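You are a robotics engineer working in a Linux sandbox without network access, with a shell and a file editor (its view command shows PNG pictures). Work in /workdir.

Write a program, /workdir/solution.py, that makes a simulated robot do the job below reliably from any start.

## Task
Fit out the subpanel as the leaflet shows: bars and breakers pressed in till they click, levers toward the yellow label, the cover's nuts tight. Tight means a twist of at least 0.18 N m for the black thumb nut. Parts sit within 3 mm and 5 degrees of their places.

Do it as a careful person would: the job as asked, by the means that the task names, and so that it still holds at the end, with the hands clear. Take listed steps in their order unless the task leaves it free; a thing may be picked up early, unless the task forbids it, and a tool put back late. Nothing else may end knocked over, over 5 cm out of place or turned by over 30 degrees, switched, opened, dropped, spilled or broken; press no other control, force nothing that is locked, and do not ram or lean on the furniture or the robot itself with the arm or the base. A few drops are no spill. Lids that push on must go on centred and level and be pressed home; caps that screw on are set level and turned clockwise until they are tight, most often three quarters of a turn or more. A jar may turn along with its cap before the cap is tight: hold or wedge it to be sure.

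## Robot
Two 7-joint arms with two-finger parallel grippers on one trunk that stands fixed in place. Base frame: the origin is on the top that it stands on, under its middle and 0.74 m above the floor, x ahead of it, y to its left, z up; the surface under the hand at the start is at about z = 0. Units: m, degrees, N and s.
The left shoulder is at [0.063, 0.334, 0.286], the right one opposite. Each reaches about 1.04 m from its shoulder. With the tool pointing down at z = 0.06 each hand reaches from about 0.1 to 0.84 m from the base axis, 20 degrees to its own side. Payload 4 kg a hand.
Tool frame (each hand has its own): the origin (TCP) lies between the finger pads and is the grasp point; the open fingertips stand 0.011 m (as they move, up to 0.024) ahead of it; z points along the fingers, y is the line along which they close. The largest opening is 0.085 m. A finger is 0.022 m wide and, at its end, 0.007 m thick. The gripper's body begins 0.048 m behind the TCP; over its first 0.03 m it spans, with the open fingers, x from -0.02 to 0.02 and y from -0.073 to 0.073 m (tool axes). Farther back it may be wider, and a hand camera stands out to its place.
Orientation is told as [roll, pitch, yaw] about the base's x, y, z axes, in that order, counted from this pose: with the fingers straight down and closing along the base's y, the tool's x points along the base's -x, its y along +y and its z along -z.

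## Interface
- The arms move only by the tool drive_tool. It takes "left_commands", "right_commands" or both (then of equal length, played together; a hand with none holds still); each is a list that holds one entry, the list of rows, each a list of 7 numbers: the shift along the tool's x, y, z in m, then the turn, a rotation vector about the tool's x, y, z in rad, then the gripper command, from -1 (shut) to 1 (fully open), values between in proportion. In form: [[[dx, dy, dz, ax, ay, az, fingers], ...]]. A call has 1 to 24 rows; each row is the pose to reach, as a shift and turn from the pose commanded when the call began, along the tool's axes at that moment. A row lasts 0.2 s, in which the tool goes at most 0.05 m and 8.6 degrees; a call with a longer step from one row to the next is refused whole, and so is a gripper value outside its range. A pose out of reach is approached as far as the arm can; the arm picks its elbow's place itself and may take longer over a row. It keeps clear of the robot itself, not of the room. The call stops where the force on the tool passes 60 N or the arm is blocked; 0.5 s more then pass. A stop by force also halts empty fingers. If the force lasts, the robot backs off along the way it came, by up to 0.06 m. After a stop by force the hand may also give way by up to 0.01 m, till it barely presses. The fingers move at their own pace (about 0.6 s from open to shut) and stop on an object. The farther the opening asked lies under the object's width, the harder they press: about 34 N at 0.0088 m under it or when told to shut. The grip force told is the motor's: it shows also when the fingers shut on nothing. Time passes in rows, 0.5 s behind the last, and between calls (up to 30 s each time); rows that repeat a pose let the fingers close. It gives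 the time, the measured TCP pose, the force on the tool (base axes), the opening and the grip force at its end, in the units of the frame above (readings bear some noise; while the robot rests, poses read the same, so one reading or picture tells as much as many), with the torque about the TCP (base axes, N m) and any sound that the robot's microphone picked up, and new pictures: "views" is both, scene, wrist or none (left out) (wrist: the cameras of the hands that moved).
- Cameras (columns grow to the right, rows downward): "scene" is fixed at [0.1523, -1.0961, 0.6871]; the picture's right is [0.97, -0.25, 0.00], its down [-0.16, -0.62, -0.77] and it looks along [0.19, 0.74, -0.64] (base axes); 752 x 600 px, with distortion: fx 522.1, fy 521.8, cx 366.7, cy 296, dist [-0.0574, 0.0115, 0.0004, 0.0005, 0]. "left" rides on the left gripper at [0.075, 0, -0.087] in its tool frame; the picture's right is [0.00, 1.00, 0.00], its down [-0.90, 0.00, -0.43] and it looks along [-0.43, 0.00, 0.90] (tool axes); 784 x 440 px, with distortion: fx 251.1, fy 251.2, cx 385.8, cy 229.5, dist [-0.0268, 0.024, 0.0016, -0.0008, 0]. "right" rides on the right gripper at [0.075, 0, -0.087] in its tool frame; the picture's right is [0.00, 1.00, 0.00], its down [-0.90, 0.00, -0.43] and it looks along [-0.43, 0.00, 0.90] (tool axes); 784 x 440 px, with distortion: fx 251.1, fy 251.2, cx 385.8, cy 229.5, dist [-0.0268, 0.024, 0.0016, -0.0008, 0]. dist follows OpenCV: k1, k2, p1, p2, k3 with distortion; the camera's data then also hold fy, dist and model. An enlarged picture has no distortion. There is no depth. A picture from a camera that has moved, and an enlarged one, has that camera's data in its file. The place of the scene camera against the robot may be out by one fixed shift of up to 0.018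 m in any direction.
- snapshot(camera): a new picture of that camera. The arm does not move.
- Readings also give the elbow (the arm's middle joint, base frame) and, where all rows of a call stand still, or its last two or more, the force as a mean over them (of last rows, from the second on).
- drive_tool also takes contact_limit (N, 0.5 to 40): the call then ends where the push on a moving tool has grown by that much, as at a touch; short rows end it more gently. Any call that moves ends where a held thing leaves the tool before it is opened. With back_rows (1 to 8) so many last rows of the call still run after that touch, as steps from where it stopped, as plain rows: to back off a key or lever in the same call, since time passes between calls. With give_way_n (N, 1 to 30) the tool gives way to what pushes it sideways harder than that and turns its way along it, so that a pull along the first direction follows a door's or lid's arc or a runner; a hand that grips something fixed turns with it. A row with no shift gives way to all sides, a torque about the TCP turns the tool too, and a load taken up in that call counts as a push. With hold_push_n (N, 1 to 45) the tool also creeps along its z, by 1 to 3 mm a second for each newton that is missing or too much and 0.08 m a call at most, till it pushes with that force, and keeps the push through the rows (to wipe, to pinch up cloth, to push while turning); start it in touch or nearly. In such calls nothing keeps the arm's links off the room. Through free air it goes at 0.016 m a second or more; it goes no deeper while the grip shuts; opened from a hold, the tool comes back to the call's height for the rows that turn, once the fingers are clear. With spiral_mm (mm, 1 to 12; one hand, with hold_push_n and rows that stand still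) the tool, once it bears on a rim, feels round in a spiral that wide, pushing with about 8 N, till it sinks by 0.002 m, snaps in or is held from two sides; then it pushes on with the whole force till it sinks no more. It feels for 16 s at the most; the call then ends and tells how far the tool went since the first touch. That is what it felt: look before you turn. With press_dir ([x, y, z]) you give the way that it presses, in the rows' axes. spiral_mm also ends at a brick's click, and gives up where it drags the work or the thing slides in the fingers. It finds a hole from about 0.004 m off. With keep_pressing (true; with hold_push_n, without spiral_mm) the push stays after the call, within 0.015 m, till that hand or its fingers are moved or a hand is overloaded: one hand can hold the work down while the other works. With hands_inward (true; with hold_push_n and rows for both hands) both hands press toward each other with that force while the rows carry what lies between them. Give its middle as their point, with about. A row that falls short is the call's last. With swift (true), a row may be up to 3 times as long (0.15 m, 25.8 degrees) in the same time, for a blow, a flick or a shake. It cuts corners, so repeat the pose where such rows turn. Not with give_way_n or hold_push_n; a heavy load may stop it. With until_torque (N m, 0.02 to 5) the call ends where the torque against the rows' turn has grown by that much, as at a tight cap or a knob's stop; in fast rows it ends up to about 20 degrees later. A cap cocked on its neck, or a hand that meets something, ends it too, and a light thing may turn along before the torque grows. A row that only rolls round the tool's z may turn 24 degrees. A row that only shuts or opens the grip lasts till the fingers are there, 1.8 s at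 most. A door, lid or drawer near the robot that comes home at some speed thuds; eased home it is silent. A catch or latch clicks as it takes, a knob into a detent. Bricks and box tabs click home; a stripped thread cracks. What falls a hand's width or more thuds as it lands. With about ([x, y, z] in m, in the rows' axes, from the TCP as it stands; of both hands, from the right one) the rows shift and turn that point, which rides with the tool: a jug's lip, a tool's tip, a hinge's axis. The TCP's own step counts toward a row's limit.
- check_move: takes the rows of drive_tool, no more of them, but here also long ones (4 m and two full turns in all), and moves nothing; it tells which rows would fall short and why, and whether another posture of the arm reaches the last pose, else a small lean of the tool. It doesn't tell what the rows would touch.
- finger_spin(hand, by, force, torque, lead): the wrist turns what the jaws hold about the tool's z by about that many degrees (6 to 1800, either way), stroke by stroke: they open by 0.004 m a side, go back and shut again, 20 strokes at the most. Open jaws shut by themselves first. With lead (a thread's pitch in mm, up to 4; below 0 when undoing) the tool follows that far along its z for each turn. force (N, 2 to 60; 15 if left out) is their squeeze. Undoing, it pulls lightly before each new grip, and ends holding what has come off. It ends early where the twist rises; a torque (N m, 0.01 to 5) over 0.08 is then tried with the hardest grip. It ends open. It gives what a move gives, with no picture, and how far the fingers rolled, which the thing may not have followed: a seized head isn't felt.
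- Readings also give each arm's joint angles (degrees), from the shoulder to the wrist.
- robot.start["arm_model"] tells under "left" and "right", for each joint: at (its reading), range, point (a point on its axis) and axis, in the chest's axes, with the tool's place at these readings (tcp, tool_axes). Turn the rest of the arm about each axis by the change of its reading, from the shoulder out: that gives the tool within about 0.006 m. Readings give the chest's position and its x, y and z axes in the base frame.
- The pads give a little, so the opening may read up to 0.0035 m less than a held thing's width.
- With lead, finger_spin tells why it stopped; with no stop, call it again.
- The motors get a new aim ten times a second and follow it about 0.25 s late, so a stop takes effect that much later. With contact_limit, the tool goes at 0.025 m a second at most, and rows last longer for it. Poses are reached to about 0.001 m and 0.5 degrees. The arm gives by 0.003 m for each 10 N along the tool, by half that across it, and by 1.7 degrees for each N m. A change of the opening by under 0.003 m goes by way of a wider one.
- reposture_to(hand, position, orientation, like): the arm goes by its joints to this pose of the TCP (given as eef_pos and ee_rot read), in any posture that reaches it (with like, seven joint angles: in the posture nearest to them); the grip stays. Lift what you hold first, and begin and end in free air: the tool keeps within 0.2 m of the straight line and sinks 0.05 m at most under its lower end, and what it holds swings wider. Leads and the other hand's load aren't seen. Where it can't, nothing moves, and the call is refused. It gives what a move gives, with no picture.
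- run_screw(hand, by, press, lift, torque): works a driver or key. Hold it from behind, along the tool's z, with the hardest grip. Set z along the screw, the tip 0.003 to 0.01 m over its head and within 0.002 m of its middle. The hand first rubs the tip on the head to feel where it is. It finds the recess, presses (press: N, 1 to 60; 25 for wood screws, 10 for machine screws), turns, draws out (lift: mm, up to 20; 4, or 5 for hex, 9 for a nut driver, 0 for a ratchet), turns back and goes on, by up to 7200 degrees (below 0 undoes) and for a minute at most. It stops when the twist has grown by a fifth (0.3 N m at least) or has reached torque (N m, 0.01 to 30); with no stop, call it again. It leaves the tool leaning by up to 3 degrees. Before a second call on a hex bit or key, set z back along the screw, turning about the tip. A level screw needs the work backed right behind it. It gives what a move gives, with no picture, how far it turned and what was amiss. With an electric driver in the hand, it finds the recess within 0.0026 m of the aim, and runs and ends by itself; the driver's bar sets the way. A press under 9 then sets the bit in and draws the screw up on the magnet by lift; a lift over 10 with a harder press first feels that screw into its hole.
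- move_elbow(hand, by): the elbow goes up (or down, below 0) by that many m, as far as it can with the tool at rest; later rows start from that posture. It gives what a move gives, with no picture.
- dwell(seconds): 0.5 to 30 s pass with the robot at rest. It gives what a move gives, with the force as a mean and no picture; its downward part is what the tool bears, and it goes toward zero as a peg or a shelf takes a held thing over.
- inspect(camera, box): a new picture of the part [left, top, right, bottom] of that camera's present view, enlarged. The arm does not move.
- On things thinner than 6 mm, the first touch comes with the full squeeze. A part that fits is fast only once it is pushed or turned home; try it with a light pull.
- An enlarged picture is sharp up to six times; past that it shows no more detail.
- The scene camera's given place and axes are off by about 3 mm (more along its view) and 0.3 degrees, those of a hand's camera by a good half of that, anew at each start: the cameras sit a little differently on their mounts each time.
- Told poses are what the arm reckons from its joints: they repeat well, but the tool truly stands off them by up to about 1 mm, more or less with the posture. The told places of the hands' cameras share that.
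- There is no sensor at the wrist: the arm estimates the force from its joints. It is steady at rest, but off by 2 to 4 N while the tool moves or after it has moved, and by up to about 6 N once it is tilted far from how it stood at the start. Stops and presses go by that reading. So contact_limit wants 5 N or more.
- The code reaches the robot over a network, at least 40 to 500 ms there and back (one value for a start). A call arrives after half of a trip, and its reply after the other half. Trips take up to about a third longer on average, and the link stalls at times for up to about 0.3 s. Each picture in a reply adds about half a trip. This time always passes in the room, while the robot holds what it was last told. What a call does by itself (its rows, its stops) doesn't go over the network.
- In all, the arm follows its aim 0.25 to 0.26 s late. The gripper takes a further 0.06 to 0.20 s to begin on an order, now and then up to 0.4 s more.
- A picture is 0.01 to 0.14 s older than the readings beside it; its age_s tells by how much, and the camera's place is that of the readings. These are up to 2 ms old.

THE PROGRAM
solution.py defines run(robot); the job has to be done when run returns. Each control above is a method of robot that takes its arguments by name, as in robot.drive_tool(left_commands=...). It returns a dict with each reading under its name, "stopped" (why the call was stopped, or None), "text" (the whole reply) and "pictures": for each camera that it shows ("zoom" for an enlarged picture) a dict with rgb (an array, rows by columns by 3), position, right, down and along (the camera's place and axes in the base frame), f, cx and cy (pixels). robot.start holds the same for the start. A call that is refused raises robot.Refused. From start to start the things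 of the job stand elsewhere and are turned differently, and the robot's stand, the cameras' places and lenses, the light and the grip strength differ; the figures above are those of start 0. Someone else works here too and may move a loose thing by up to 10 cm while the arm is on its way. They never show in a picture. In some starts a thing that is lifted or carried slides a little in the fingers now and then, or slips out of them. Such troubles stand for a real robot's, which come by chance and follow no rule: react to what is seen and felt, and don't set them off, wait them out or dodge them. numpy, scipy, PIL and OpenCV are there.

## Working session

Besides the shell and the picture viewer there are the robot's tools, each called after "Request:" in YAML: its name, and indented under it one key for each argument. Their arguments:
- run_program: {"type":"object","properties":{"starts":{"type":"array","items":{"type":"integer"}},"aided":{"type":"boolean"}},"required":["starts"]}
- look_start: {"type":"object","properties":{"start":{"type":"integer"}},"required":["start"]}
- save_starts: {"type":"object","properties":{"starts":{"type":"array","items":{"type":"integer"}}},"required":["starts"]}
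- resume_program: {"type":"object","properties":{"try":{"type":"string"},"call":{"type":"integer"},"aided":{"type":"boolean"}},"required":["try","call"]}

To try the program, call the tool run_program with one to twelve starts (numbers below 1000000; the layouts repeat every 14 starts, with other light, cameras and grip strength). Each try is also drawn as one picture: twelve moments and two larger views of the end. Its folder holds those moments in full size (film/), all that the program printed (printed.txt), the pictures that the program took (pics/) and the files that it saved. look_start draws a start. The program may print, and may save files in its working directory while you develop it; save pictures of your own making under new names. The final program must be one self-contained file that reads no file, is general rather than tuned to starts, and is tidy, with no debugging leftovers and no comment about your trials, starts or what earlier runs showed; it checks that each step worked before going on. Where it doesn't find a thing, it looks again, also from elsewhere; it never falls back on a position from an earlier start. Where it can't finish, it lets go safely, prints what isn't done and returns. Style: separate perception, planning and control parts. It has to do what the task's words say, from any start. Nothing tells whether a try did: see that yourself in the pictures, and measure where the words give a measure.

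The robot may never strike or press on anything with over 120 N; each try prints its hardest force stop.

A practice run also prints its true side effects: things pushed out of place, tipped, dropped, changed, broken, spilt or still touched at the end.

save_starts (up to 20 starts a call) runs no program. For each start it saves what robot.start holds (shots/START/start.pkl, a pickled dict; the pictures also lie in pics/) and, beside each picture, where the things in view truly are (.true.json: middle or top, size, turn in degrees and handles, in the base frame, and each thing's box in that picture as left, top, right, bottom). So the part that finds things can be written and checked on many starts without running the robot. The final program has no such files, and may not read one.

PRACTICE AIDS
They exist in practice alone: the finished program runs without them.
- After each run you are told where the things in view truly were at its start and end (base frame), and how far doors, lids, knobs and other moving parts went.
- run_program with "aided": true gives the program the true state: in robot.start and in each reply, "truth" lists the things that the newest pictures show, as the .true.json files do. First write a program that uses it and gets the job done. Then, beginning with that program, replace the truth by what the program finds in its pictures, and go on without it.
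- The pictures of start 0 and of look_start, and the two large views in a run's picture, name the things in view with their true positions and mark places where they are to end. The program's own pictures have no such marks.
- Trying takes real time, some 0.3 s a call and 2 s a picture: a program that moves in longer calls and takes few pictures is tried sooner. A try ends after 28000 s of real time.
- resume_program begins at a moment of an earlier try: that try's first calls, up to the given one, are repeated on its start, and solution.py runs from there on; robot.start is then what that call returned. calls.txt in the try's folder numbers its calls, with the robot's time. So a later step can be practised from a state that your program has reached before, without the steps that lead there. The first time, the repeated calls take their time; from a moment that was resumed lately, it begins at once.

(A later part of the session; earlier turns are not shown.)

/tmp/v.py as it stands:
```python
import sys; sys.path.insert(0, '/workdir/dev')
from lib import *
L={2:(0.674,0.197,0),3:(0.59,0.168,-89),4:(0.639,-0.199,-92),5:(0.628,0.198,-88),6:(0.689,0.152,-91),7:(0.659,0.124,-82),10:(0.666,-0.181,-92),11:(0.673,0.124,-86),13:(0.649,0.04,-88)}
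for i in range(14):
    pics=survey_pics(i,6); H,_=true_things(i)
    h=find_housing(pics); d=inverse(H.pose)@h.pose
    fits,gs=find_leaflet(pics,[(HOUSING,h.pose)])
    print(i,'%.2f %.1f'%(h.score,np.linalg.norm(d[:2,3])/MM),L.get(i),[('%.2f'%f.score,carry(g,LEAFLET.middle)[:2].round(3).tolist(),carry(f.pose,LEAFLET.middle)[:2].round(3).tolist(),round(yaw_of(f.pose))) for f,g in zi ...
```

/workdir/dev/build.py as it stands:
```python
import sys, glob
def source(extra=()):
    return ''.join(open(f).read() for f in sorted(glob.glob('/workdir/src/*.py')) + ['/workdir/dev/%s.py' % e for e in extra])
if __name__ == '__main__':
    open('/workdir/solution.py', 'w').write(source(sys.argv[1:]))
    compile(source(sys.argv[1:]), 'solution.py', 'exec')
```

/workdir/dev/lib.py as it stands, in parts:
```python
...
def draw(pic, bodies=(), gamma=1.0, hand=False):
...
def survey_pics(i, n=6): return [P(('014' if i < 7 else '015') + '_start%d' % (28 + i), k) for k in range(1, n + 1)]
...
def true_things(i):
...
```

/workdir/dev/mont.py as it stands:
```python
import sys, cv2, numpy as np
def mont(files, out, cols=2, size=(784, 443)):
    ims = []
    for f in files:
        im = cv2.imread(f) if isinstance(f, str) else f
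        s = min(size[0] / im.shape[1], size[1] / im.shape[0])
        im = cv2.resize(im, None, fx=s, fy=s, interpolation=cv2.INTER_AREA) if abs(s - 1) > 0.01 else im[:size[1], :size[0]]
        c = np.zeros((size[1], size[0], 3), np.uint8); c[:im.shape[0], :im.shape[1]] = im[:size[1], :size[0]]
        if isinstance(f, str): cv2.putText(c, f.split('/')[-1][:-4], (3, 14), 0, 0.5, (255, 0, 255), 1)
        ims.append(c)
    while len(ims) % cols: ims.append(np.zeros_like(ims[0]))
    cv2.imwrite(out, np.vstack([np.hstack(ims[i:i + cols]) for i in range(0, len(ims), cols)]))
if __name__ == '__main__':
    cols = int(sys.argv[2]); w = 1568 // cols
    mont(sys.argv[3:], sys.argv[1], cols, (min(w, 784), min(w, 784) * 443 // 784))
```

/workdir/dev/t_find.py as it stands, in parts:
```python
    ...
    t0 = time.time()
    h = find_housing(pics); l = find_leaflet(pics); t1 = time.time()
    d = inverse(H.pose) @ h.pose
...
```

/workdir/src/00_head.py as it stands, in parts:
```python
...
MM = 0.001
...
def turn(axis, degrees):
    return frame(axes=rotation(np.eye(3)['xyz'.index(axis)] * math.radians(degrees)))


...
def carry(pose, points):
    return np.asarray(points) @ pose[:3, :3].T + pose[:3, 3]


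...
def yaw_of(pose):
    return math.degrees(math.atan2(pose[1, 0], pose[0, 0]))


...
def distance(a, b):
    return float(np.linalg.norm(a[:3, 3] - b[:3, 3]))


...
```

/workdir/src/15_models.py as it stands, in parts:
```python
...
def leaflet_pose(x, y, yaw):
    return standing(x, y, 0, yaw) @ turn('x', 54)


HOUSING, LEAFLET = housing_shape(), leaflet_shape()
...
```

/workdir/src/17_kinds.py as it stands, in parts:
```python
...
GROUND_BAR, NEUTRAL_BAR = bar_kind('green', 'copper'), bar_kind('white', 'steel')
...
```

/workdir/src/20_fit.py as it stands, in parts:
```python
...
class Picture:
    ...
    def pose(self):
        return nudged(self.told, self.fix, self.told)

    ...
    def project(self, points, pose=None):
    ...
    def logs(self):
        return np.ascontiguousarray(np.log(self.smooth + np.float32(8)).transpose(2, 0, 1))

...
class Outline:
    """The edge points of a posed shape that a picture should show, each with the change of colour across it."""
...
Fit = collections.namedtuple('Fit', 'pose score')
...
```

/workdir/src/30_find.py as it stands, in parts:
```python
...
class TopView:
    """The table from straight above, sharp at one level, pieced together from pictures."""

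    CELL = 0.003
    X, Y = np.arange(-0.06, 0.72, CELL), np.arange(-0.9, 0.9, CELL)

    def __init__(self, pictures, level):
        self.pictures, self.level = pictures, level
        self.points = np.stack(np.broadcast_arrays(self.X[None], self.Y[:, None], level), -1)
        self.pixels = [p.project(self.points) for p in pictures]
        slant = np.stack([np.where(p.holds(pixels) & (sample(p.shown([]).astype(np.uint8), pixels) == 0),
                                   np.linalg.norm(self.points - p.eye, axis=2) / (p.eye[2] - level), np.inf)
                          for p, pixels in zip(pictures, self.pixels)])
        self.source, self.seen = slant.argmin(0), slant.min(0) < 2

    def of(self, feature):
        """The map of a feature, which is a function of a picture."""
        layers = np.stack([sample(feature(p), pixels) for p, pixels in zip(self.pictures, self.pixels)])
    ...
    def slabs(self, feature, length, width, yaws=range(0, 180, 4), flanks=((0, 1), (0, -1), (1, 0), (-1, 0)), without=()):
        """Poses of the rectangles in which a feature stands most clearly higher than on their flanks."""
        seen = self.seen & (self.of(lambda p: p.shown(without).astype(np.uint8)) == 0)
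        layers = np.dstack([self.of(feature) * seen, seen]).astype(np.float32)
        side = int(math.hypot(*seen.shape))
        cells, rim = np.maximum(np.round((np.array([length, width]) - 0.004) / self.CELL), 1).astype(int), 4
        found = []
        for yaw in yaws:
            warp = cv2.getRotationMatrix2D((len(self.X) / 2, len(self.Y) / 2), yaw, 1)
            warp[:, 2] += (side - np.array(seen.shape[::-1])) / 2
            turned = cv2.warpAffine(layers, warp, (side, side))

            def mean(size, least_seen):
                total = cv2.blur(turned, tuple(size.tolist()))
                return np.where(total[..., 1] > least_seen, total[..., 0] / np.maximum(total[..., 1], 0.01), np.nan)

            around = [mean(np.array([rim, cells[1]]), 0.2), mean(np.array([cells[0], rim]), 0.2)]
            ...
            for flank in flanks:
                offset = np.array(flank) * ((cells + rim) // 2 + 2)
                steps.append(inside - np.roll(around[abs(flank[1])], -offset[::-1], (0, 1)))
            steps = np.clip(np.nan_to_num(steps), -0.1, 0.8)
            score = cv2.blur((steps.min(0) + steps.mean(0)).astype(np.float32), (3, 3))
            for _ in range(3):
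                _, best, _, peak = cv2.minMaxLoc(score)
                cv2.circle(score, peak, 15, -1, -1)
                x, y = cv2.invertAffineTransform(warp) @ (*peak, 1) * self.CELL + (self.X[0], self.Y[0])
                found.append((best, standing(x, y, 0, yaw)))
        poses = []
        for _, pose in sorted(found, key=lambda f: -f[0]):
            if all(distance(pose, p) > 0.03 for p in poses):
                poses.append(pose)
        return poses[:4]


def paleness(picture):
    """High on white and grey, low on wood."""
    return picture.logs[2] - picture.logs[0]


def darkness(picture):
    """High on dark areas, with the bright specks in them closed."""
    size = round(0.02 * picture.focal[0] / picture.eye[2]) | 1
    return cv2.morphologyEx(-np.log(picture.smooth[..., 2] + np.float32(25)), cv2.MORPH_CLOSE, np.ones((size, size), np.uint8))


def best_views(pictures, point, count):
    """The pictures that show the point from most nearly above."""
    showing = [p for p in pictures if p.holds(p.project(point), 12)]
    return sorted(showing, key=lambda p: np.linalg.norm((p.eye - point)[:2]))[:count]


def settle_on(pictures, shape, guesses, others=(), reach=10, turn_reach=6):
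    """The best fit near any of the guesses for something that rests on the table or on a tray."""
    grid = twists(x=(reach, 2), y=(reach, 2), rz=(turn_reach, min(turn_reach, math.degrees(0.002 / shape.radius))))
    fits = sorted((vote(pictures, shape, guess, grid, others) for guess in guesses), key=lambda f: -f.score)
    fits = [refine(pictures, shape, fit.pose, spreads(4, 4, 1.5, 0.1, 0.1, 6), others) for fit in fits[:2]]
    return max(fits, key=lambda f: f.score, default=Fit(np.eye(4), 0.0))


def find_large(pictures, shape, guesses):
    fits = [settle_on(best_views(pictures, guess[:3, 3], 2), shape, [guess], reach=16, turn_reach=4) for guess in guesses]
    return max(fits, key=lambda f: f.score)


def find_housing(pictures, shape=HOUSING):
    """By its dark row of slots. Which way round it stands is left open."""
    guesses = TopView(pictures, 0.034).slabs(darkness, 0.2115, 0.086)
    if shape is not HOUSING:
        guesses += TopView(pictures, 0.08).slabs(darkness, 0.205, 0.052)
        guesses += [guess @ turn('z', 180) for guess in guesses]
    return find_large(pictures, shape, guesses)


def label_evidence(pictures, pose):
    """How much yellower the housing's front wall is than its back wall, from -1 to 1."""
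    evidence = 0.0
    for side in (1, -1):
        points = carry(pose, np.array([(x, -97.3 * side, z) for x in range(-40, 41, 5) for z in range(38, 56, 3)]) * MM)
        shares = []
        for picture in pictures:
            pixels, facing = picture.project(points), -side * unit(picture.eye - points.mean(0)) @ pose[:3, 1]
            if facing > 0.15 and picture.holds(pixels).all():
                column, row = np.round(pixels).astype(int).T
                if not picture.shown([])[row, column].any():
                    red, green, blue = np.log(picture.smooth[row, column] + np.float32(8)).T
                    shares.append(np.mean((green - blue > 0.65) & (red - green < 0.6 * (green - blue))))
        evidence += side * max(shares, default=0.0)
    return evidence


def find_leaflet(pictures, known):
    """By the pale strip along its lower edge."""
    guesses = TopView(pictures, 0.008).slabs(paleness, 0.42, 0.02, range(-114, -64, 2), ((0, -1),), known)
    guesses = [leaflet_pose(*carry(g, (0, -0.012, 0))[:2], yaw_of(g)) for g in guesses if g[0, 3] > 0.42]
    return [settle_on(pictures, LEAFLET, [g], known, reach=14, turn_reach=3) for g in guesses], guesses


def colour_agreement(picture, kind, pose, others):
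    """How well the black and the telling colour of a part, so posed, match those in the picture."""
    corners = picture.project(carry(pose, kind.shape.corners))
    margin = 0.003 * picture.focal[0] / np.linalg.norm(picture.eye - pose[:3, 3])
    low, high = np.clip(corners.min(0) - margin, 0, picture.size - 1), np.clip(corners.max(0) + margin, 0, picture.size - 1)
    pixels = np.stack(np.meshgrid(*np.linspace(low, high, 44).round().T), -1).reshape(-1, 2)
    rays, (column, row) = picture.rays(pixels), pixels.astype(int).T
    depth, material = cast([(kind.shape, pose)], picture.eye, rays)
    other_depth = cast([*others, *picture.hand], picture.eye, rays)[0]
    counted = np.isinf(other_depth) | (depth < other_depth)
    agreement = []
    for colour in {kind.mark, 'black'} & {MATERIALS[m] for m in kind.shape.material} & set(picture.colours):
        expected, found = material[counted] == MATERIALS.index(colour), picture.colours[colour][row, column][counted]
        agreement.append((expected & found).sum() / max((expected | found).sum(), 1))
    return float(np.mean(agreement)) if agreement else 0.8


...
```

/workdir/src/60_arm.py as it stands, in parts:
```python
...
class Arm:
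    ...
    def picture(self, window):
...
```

```bash
cd /workdir; python3 - <<'E'
s=open('src/30_find.py').read()
s=s.replace('''    CELL = 0.003
    X, Y = np.arange(-0.06, 0.72, CELL), np.arange(-0.9, 0.9, CELL)

    def __init__(self, pictures, level):
        self.pictures, self.level = pictures, level
        self.points = np.stack(np.broadcast_arrays(self.X[None], self.Y[:, None], level), -1)
''','''    CELL = 0.003

    def __init__(self, pictures, level, x=(-0.06, 0.72), y=(-0.9, 0.9)):
        self.pictures = pictures
        self.points = np.stack(np.broadcast_arrays(np.arange(*x, self.CELL)[None], np.arange(*y, self.CELL)[:, None], level), -1)
''')
s=s.replace("(len(self.X) / 2, len(self.Y) / 2)","(seen.shape[1] / 2, seen.shape[0] / 2)").replace("self.CELL + (self.X[0], self.Y[0])","self.CELL + self.points[0, 0, :2]")
a=s.index("def darkness"); b=s.index("def best_views")
s=s[:a]+'''def darkness(picture):
    return -np.log(picture.smooth[..., 2] + np.float32(25))


'''+s[b:]
a=s.index("def find_housing"); b=s.index("def label_evidence")
s=s[:a]+'''def find_housing(pictures, shape=HOUSING):
    """By its grey box or its dark row of slots. Which way round it stands is left open."""
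    guesses = TopView(pictures, 0.06).slabs(paleness, 0.31, 0.194) + TopView(pictures, 0.034).slabs(darkness, 0.2115, 0.086)
    if shape is not HOUSING:
        guesses += [guess @ turn('z', 180) for guess in guesses]
    print([(g[:2,3].round(3).tolist(), round(yaw_of(g))) for g in guesses])
    return find_large(pictures, shape, guesses)


'''+s[b:]
s=s.replace("TopView(pictures, 0.008).slabs(paleness","TopView(pictures, 0.008, x=(0.42, 0.67), y=(-0.6, 0.6)).slabs(paleness").replace(" for g in guesses if g[0, 3] > 0.42]"," for g in guesses]").replace("(0, -0.012, 0)","(0, -0.007, 0)")
open('src/30_find.py','w').write(s)
E
sed -i 's/print(i,/print(i,H.pose[:2,3].round(3),round(yaw_of(H.pose)),/' /tmp/v.py; OMP_NUM_THREADS=1 python3 /tmp/v.py
```

```text
[([0.39, -0.665], 4), ([0.358, -0.305], 108), ([0.342, -0.668], 4), ([0.364, 0.126], 168), ([0.354, -0.303], 108), ([0.171, 0.05], 76), ([-0.004, 0.008], 52), ([0.628, -0.613], 96)]
0 [ 0.356 -0.306] -72 0.93 1.8 None [('0.20', [0.751, -0.42], [0.76, -0.411], -82), ('0.55', [0.672, -0.205], [0.673, -0.198], -87), ('0.10', [0.518, 0.097], [0.512, 0.089], -83), ('0.14', [0.743, -0.471], [0.741, -0.462], -64)]
[([0.379, -0.269], 172), ([0.39, 0.495], 24), ([0.364, 0.469], 136), ([0.364, 0.103], 172), ([0.362, 0.106], 172), ([0.486, 0.303], 152), ([0.544, 0.271], 156), ([0.032, -0.02], 152)]
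1 [0.363 0.107] -7 0.82 0.8 None [('0.82', [0.681, 0.111], [0.682, 0.114], -91), ('0.56', [0.681, 0.159], [0.683, 0.157], -91), ('0.15', [0.751, -0.053], [0.744, -0.064], -84), ('0.55', [0.681, 0.063], [0.682, 0.054], -91)]
[([0.399, -0.264], 8), ([0.375, 0.474], 156), ([0.324, 0.461], 88), ([0.349, 0.177], 12), ([0.346, 0.176], 8), ([0.381, -0.264], 8), ([0.179, 0.585], 104), ([0.618, 0.525], 120)]
2 [0.347 0.179] -170 0.95 4.2 (0.674, 0.197, 0) [('0.18', [0.744, 0.433], [0.748, 0.446], -103), ('0.23', [0.752, 0.383], [0.767, 0.377], -96), ('0.27', [0.75, -0.008], [0.754, -0.01], -85), ('0.55', [0.674, 0.192], [0.675, 0.182], -86)]
[([0.347, 0.594], 44), ([0.345, 0.226], 88), ([0.363, 0.562], 88), ([0.329, 0.548], 164), ([0.342, 0.226], 88), ([0.026, 0.033], 36), ([-0.014, 0.009], 124), ([0.687, -0.182], 64)]
3 [0.346 0.22 ] -91 0.98 2.2 (0.59, 0.168, -89) [('0.26', [0.752, -0.039], [0.759, -0.035], -86), ('0.19', [0.726, -0.049], [0.727, -0.044], -74), ('0.17', [0.736, -0.084], [0.739, -0.087], -72), ('0.22', [0.75, 0.014], [0.764, 0.022], -80)]
[([0.328, 0.155], 168), ([0.278, -0.59], 8), ([0.318, -0.584], 12), ([0.298, -0.245], 0), ([0.004, 0.025], 48), ([0.306, 0.352], 160), ([0.297, -0.618], 8), ([0.296, -0.246], 176)]
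4 [ 0.297 -0.243] 178 0.91 1.3 (0.639, -0.199, -92) [('0.23', [0.751, -0.42], [0.757, -0.427], -84), ('0.16', [0.75, -0.523], [0.746, -0.523], -67), ('0.20', [0.769, -0.567], [0.772, -0.558], -68), ('0.73', [0.644, -0.202], [0.652, -0.191], -92)]
[([0.318, -0.238], 176), ([0.28, -0.234], 172), ([0.368, 0.225], 100), ([0.364, 0.571], 84), ([0.365, 0.224], 100), ([0.298, 0.538], 120), ([0.041, -0.018], 160), ([-0.007, 0.005], 128)]
5 [0.368 0.219] -82 0.92 2.1 (0.628, 0.198, -88) [('0.23', [0.577, 0.684], [0.575, 0.693], -66), ('0.25', [0.629, 0.636], [0.638, 0.62], -79), ('0.22', [0.637, 0.589], [0.645, 0.602], -81), ('0.19', [0.592, 0.641], [0.603, 0.626], -65)]
[([0.388, 0.475], 0), ([0.434, 0.175], 96), ([0.369, 0.516], 40), ([0.412, 0.524], 92), ([0.428, 0.175], 96), ([0.334, -0.271], 12), ([0.622, 0.535], 124), ([0.386, 0.44], 176)]
6 [0.43  0.174] -85 0.93 1.2 (0.689, 0.152, -91) [('0.15', [0.753, -0.011], [0.759, -0.001], -88), ('0.77', [0.693, 0.151], [0.693, 0.152], -91), ('0.14', [0.75, 0.374], [0.737, 0.385], -100), ('0.22', [0.752, 0.413], [0.753, 0.412], -97)]
[([0.385, 0.461], 176), ([0.409, 0.53], 92), ([0.332, 0.474], 76), ([0.384, 0.506], 48), ([0.329, 0.127], 12), ([0.321, -0.27], 172), ([0.173, 0.529], 88), ([0.185, 0.574], 60)]
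7 [0.328 0.125] -169 0.95 1.2 (0.659, 0.124, -82) [('0.72', [0.663, 0.121], [0.664, 0.123], -82), ('0.14', [0.751, -0.053], [0.739, -0.067], -85), ('0.15', [0.609, 0.566], [0.593, 0.554], -107), ('0.19', [0.747, -0.013], [0.743, -0.02], -82)]
[([0.391, 0.466], 176), ([0.341, 0.484], 72), ([0.387, -0.232], 12), ([0.346, 0.452], 84), ([0.302, 0.148], 0), ([0.57, 0.25], 136), ([0.037, -0.019], 156), ([0.365, -0.203], 12)]
8 [0.302 0.15 ] 0 0.93 2.3 None [('0.78', [0.682, 0.103], [0.684, 0.108], -91), ('0.53', [0.684, 0.151], [0.685, 0.16], -91), ('0.58', [0.68, 0.055], [0.683, 0.043], -91), ('0.15', [0.751, -0.053], [0.751, -0.067], -81)]
[([0.364, 0.482], 164), ([0.335, 0.515], 96), ([0.375, 0.513], 36), ([0.394, 0.462], 8), ([0.13, 0.536], 104), ([0.389, 0.169], 92), ([0.035, -0.028], 152), ([0.349, -0.255], 12)]
9 [0.392 0.17 ] -87 0.95 2.2 None [('0.69', [0.681, 0.172], [0.681, 0.173], -91), ('0.17', [0.751, -0.032], [0.74, -0.025], -85), ('0.28', [0.738, 0.31], [0.73, 0.305], -110), ('0.13', [0.604, 0.278], [0.6, 0.273], -83)]
[([0.397, -0.614], 176), ([0.39, -0.294], 96), ([0.369, 0.033], 168), ([0.352, -0.614], 176), ([0.387, -0.294], 96), ([0.374, 0.085], 96), ([0.632, -0.612], 92), ([0.62, 0.186], 24)]
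10 [ 0.388 -0.296] 94 0.91 1.3 (0.666, -0.181, -92) [('0.19', [0.752, -0.019], [0.749, -0.022], -95), ('0.11', [0.614, -0.235], [0.607, -0.231], -86), ('0.16', [0.748, -0.421], [0.759, -0.433], -79), ('0.20', [0.742, 0.019], [0.731, 0.005], -108)]
[([0.39, -0.263], 8), ([0.385, 0.532], 4), ([0.362, 0.488], 164), ([0.412, 0.455], 92), ([0.32, 0.157], 172), ([0.177, 0.391], 88), ([0.174, 0.657], 168), ([0.242, 0.297], 24)]
11 [0.324 0.161] -6 0.94 3.9 (0.673, 0.124, -86) [('0.18', [0.751, -0.053], [0.754, -0.052], -79), ('0.20', [0.75, -0.008], [0.763, -0.001], -82), ('0.17', [0.751, 0.268], [0.748, 0.256], -97), ('0.24', [0.752, -0.096], [0.742, -0.095], -86)]
[([0.388, 0.469], 0), ([0.332, -0.26], 4), ([0.377, 0.18], 88), ([0.365, 0.496], 152), ([0.374, 0.177], 88), ([0.557, 0.254], 140), ([0.355, -0.255], 4), ([0.036, -0.022], 156)]
12 [0.376 0.178] -92 0.94 2.0 None [('0.78', [0.675, 0.117], [0.677, 0.117], -91), ('0.56', [0.675, 0.161], [0.677, 0.149], -91), ('0.55', [0.675, 0.069], [0.676, 0.06], -91), ('0.53', [0.677, 0.209], [0.678, 0.218], -91)]
[([0.322, -0.387], 4), ([0.361, -0.369], 12), ([0.368, 0.378], 164), ([0.238, -0.026], 96), ([0.241, -0.026], 96), ([0.469, 0.123], 116), ([0.529, 0.114], 28), ([0.217, -0.004], 68)]
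13 [ 0.241 -0.029] -87 0.60 1.8 (0.649, 0.04, -88) [('0.17', [0.753, -0.069], [0.755, -0.057], -85), ('0.54', [0.653, 0.04], [0.652, 0.04], -87), ('0.18', [0.753, -0.126], [0.75, -0.128], -88), ('0.27', [0.526, 0.5], [0.522, 0.493], -94)]
```

```bash
cd /workdir; python3 - <<'E'
s=open('src/30_find.py').read()
s=s.replace('''    """High on white and grey, low on wood."""
    return picture.logs[2] - picture.logs[0]
''','''    """High on white and grey, low on wood and all that is warmer in colour."""
    cool = picture.logs[2] - picture.logs[0]
    return np.clip(cool - np.percentile(cool, 25), 0, 0.5)
''')
s=s.replace("    print([(g[:2,3].round(3).tolist(), round(yaw_of(g))) for g in guesses])\n","")
open('src/30_find.py','w').write(s)
E
OMP_NUM_THREADS=1 python3 /tmp/v.py; cat > /tmp/w.py <<'E'
import sys; sys.path.insert(0, '/workdir/dev')
from lib import *
pics=survey_pics(13,6); H,_=true_things(13)
h=find_housing(pics)
mont([draw(p,[(HOUSING,h.pose)]) for p in best_views(pics,h.pose[:3,3],2)]+[draw(p) for p in survey_pics(8,6)[3:5]],'/tmp/a.png')
E
rm /tmp/a.png; python3 /tmp/w.py
```

```text
0 [ 0.356 -0.306] -72 0.93 1.8 None [('0.56', [0.672, -0.202], [0.673, -0.198], -87), ('0.51', [0.668, -0.154], [0.669, -0.141], -87), ('0.45', [0.675, -0.25], [0.677, -0.265], -87), ('0.15', [0.518, 0.133], [0.513, 0.138], -94)]
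1 [0.363 0.107] -7 0.82 0.8 None [('0.82', [0.681, 0.111], [0.682, 0.114], -91), ('0.57', [0.678, 0.066], [0.682, 0.058], -91), ('0.55', [0.681, 0.157], [0.683, 0.167], -91), ('0.24', [0.732, 0.233], [0.728, 0.247], -106)]
2 [0.347 0.179] -170 0.95 4.2 (0.674, 0.197, 0) [('0.55', [0.674, 0.192], [0.675, 0.182], -86), ('0.47', [0.671, 0.24], [0.67, 0.253], -86), ('0.49', [0.667, 0.288], [0.667, 0.3], -86), ('0.40', [0.676, 0.143], [0.679, 0.129], -86)]
3 [0.346 0.22 ] -91 0.98 2.2 (0.59, 0.168, -89) [('0.57', [0.594, 0.168], [0.593, 0.167], -89), ('0.43', [0.591, 0.213], [0.592, 0.228], -89), ('0.47', [0.594, 0.12], [0.594, 0.134], -89), ('0.17', [0.526, -0.106], [0.538, -0.095], -94)]
4 [ 0.297 -0.243] 178 0.91 1.3 (0.639, -0.199, -92) [('0.73', [0.644, -0.202], [0.652, -0.191], -92), ('0.50', [0.64, -0.246], [0.642, -0.26], -92), ('0.12', [0.525, -0.499], [0.537, -0.487], -97), ('0.51', [0.643, -0.156], [0.644, -0.171], -92)]
5 [0.368 0.219] -82 0.92 2.1 (0.628, 0.198, -88) [('0.67', [0.635, 0.198], [0.634, 0.2], -88), ('0.54', [0.634, 0.153], [0.636, 0.153], -88), ('0.48', [0.633, 0.246], [0.631, 0.261], -88), ('0.32', [0.518, -0.211], [0.52, -0.204], -93)]
6 [0.43  0.174] -85 0.93 1.2 (0.689, 0.152, -91) [('0.77', [0.69, 0.151], [0.693, 0.152], -91), ('0.59', [0.691, 0.106], [0.693, 0.113], -91), ('0.55', [0.691, 0.199], [0.694, 0.212], -91), ('0.49', [0.69, 0.257], [0.695, 0.259], -91)]
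7 [0.328 0.125] -169 0.95 1.2 (0.659, 0.124, -82) [('0.72', [0.663, 0.121], [0.664, 0.123], -82), ('0.58', [0.668, 0.073], [0.67, 0.076], -82), ('0.56', [0.656, 0.165], [0.66, 0.154], -82), ('0.12', [0.527, -0.385], [0.523, -0.393], -90)]
8 [0.302 0.15 ] 0 0.93 2.3 None [('0.78', [0.682, 0.103], [0.684, 0.108], -91), ('0.58', [0.68, 0.055], [0.683, 0.043], -91), ('0.53', [0.684, 0.151], [0.685, 0.16], -91), ('0.19', [0.732, 0.223], [0.725, 0.235], -107)]
9 [0.392 0.17 ] -87 0.95 2.2 None [('0.69', [0.681, 0.172], [0.681, 0.173], -91), ('0.54', [0.68, 0.124], [0.68, 0.119], -91), ('0.56', [0.683, 0.22], [0.683, 0.234], -91), ('0.24', [0.643, 0.285], [0.628, 0.293], -98)]
10 [ 0.388 -0.296] 94 0.91 1.3 (0.666, -0.181, -92) [('0.71', [0.672, -0.182], [0.672, -0.169], -92), ('0.14', [0.527, 0.007], [0.513, -0.005], -86), ('0.11', [0.522, 0.055], [0.522, 0.048], -81), ('0.51', [0.67, -0.229], [0.67, -0.236], -92)]
11 [0.324 0.161] -6 0.94 3.9 (0.673, 0.124, -86) [('0.70', [0.671, 0.118], [0.673, 0.115], -86), ('0.57', [0.673, 0.07], [0.675, 0.076], -87), ('0.51', [0.663, 0.267], [0.663, 0.279], -86), ('0.55', [0.669, 0.166], [0.669, 0.179], -86)]
12 [0.376 0.178] -92 0.94 2.0 None [('0.78', [0.675, 0.117], [0.677, 0.117], -91), ('0.55', [0.675, 0.069], [0.676, 0.06], -91), ('0.57', [0.675, 0.158], [0.677, 0.149], -91), ('0.53', [0.678, 0.207], [0.678, 0.22], -91)]
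13 [ 0.241 -0.029] -87 0.60 1.8 (0.649, 0.04, -88) [('0.54', [0.653, 0.04], [0.652, 0.04], -87), ('0.37', [0.651, -0.005], [0.654, 0.01], -87), ('0.39', [0.651, 0.088], [0.651, 0.072], -87), ('0.17', [0.518, 0.356], [0.527, 0.342], -86)]
```

View /tmp/a.png

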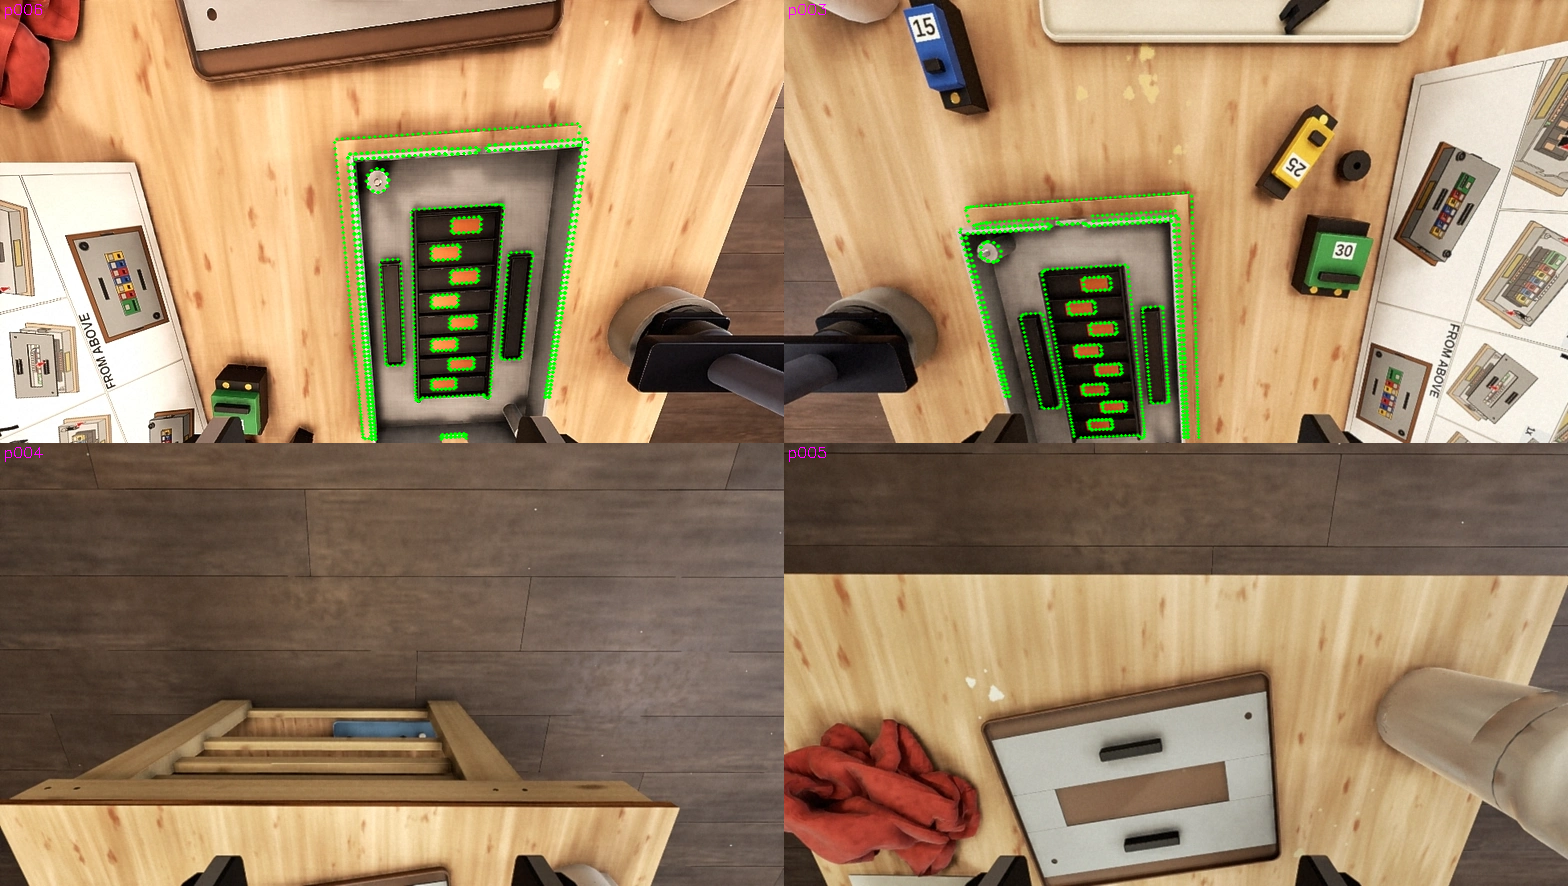

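```bash
cd /workdir; python3 - <<'E'
s=open('src/30_find.py').read()
a=s.index("def find_leaflet"); b=s.index("def colour_agreement")
s=s[:a]+'''def find_leaflet(pictures, known):
    """By the pale strip along its lower edge."""
    view = TopView(pictures, 0.008, x=(0.42, 0.67), y=(-0.6, 0.6))
    strip = view.slabs(paleness, 0.42, 0.02, range(-114, -64, 2), ((0, -1),), known)[0]
    pose = leaflet_pose(*carry(strip, (0, -0.007, 0))[:2], yaw_of(strip))
    return Fit(pose, settle_on(pictures, LEAFLET, [pose], known, reach=14, turn_reach=3).score)


'''+s[b:]
open('src/30_find.py','w').write(s)
s=open('dev/t_find.py').read()
s=s.replace("find_leaflet(pics)","find_leaflet(pics, [(HOUSING, h.pose)])")
open('dev/t_find.py','w').write(s)
E
cat > dev/tf.sh <<'E'
export OMP_NUM_THREADS=1
python3 dev/t_find.py 0 1 2 3 4 5 6 > /tmp/f1.txt 2>&1 &
python3 dev/t_find.py 7 8 9 10 11 12 13 > /tmp/f2.txt 2>&1
wait; cat /tmp/f1.txt /tmp/f2.txt
E
bash dev/tf.sh
```

```text
0 housing 0.93 err 1.8 yaw 179.9 label 0.00 | leaflet 0.56 [ 0.672 -0.202  0.132] -86 4.7s
    grt0.94 grt0.93 cor0.99 grr0.81 rer0.82 yer0.81 blr0.88 rer0.79 blr0.88 yer0.83 whr0.55 grr0.67 tht0.90 tht0.90 23.0s
1 housing 0.82 err 0.8 yaw -179.9 label 1.00 | leaflet 0.82 [0.681 0.111 0.132] -90 4.3s
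    grt0.93 grt0.92 cor0.93 grr0.78 rer0.72 yer0.90 MISSING blue breaker [0.224 0.308 0.032] rer0.84 blr0.75 yer0.82 MISSING white bar [ 0.365 -0.26   0.016] grr0.60 tht0.93 tht0.90 EXTRA white bar [ 0.324 -0.567  0.009] 0.72 28.2s
2 housing 0.95 err 4.2 yaw -179.9 label 1.00 | leaflet 0.55 [0.674 0.192 0.132] -86 4.6s
    grt0.94 grt0.95 (BAD dy 0 tilt 0/0 d 5.0) cor0.88 grr0.92 MISSING red breaker [0.342 0.424 0.036] yer0.89 (BAD dy -1 tilt 0/0 d 6.4) blr0.83 rer0.87 blr0.86 yer0.86 (BAD dy -0 tilt 0/0 d 5.0) whr0.74 MISSING green bar [0.297 0.49  0.016] tht0.90 (BAD dy 0 tilt 0/0 d 5.2) tht0.91 21.1s
3 housing 0.98 err 2.2 yaw -179.7 label 0.00 | leaflet 0.57 [0.594 0.168 0.132] -90 4.4s
    grt0.95 grt0.95 cor0.99 grr0.89 rer0.84 yer0.89 blr0.88 rer0.84 blr0.87 yer0.86 MISSING white bar [ 0.189 -0.015  0.012] MISSING green bar [0.206 0.703 0.012] tht0.96 tht0.86 EXTRA white bar [ 0.306 -0.551  0.009] 0.72 14.2s
4 housing 0.91 err 1.3 yaw 0.1 label 0.00 | leaflet 0.73 [ 0.644 -0.202  0.132] -92 4.1s
    grt0.95 grt0.93 cor0.99 grr0.81 rer0.78 yer0.88 blr0.90 rer0.66 (BAD dy -0 tilt 0/0 d 5.8) blr0.91 yer0.87 whr0.70 grr0.75 tht0.91 tht0.89 25.3s
5 housing 0.92 err 2.1 yaw -179.5 label 0.00 | leaflet 0.67 [0.635 0.198 0.132] -88 4.3s
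    grt0.95 cor0.99 grr0.89 rer0.85 yer0.86 blr0.87 rer0.81 blr0.84 yer0.83 MISSING white bar [ 0.183 -0.028  0.012] MISSING green bar [0.247 0.54  0.016] tht0.90 tht0.91 EXTRA white bar [0.476 0.606 0.009] 0.73 EXTRA grommet [0.093 0.248 0.016] 0.93 13.7s
6 housing 0.93 err 1.2 yaw -179.7 label 0.00 | leaflet 0.77 [0.69  0.151 0.132] -92 4.3s
    grt0.95 grt0.93 cor0.99 grr0.85 rer0.85 yer0.86 blr0.84 rer0.82 blr0.85 yer0.81 whr0.71 MISSING green bar [0.165 0.371 0.012] tht0.86 tht0.92 16.5s
7 housing 0.95 err 1.2 yaw 179.8 label 1.00 | leaflet 0.72 [0.663 0.121 0.132] -84 4.9s
    grt0.93 grt0.91 cor0.89 grr0.85 rer0.79 yer0.88 blr0.84 rer0.88 blr0.87 yer0.87 MISSING white bar [ 0.445 -0.092  0.012] grr0.72 tht0.85 (BAD dy 0 tilt 0/51 d 4.3) tht0.91 EXTRA white bar [ 0.321 -0.57   0.009] 0.78 23.5s
8 housing 0.93 err 2.3 yaw 0.2 label 1.00 | leaflet 0.78 [0.682 0.103 0.132] -92 4.4s
    grt0.89 grt0.91 cor0.99 grr0.88 rer0.81 yer0.88 blr0.87 rer0.83 blr0.84 yer0.89 MISSING white bar [ 0.226 -0.014  0.012] MISSING green bar [0.396 0.673 0.012] tht0.89 tht0.91 EXTRA white bar [ 0.321 -0.57   0.009] 0.78 14.3s
9 housing 0.95 err 2.2 yaw -179.6 label 0.00 | leaflet 0.69 [0.681 0.172 0.132] -92 4.7s
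    grt0.95 grt0.92 cor0.99 grr0.89 rer0.85 yer0.89 blr0.84 rer0.86 blr0.87 yer0.77 MISSING white bar [ 0.489 -0.077  0.012] MISSING green bar [0.37  0.462 0.016] tht0.90 tht0.93 EXTRA white bar [ 0.32  -0.568  0.009] 0.78 17.7s
10 housing 0.91 err 1.3 yaw 0.2 label 0.00 | leaflet 0.71 [ 0.672 -0.182  0.132] -92 4.1s
    grt0.95 grt0.94 cor0.97 grr0.89 rer0.85 yer0.80 blr0.85 rer0.82 blr0.81 yer0.83 whr0.63 (BAD dy 0 tilt 90/0 d 4.4) MISSING green bar [0.297 0.09  0.016] tht0.89 tht0.93 22.7s
11 housing 0.94 err 3.9 yaw 179.9 label 1.00 | leaflet 0.70 [0.671 0.118 0.132] -88 4.2s
    grt0.90 MISSING grommet [0.295 0.342 0.015] cor0.91 grr0.83 (BAD dy 0 tilt 0/0 d 6.0) rer0.85 (BAD dy 0 tilt 0/0 d 6.0) yer0.79 (BAD dy -0 tilt 0/0 d 7.0) blr0.93 rer0.86 MISSING blue breaker [0.475 0.412 0.037] yer0.91 (BAD dy -0 tilt 0/0 d 5.6) MISSING white bar [ 0.209 -0.064  0.012] grr0.66 tht0.89 tht0.92 EXTRA white bar [ 0.321 -0.567  0.009] 0.71 EXTRA grommet [0.453 0.409 0.017] 0.64 24.8s
12 housing 0.94 err 2.0 yaw 180.0 label 0.00 | leaflet 0.78 [0.675 0.117 0.132] -90 4.6s
    grt0.90 grt0.88 cor0.97 grr0.84 rer0.85 yer0.84 blr0.83 MISSING red breaker [0.363 0.663 0.032] blr0.91 yer0.91 MISSING white bar [ 0.466 -0.062  0.012] grr0.70 tht0.90 tht0.89 EXTRA white bar [ 0.321 -0.568  0.009] 0.76 20.6s
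13 housing 0.60 err 1.8 yaw -179.8 label 0.00 | leaflet 0.54 [0.653 0.04  0.132] -88 4.4s
    grt0.95 grt0.93 cor0.92 grr0.91 rer0.84 yer0.79 blr0.86 rer0.79 blr0.86 yer0.86 MISSING white bar [ 0.338 -0.374  0.016] grr0.69 tht0.91 tht0.83 (BAD dy 0 tilt 0/0 d 5.6) EXTRA white bar [ 0.322 -0.607  0.009] 0.72 15.1s
```

```bash
cd /workdir; cat > dev/crops.py <<'E'
from lib import *
def crop(p, point, bodies=(), half=70, scale=3):
    c = p.project(point); x0, y0 = int(c[0] - half), int(c[1] - half * 0.7)
    M = np.array([[scale, 0, -x0 * scale + (scale - 1) / 2], [0, scale, -y0 * scale + (scale - 1) / 2]], float)
    im = cv2.warpAffine(p.rgb[..., ::-1], M, (int(2 * half * scale), int(1.4 * half * scale)), flags=cv2.INTER_CUBIC)
    for shape, pose in bodies:
        for q in Outline(p, shape, pose).pixels: cv2.circle(im, tuple(np.round(M @ [*q, 1]).astype(int)), 1, (255, 0, 255), -1)
    return im
def sheet(ims, cols):
    while len(ims) % cols: ims.append(0 * ims[0])
    cv2.imwrite('/tmp/a.png', np.vstack([np.hstack(ims[i:i + cols]) for i in range(0, len(ims), cols)]))
E
cat > /tmp/w.py <<'E'
import sys; sys.path.insert(0, '/workdir/dev')
from crops import *
ims=[]
for k in (NEUTRAL_BAR,GROUND_BAR):
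  for i in (0,1,2,3,5,6,7,8,9,10):
    pics=survey_pics(i,6); H,parts=true_things(i)
    t=[t for t in parts if t.kind is k][0]
    p=best_views(pics,t.middle,1)[0]
    f=settle_on([p],k.shape,[t.pose])
    im=crop(p,t.middle,[(k.shape,f.pose)],half=64)
    cv2.putText(im,'%d e%.2f c%.2f d%.1f'%(i,f.score,colour_agreement(p,k,f.pose,[]),distance(f.pose,t.pose)/MM),(3,14),0,0.5,(255,0,0),2)
    ims.append(im)
sheet(ims,4)
E
rm /tmp/a.png; python3 /tmp/w.py
```

```text
(no output)
```

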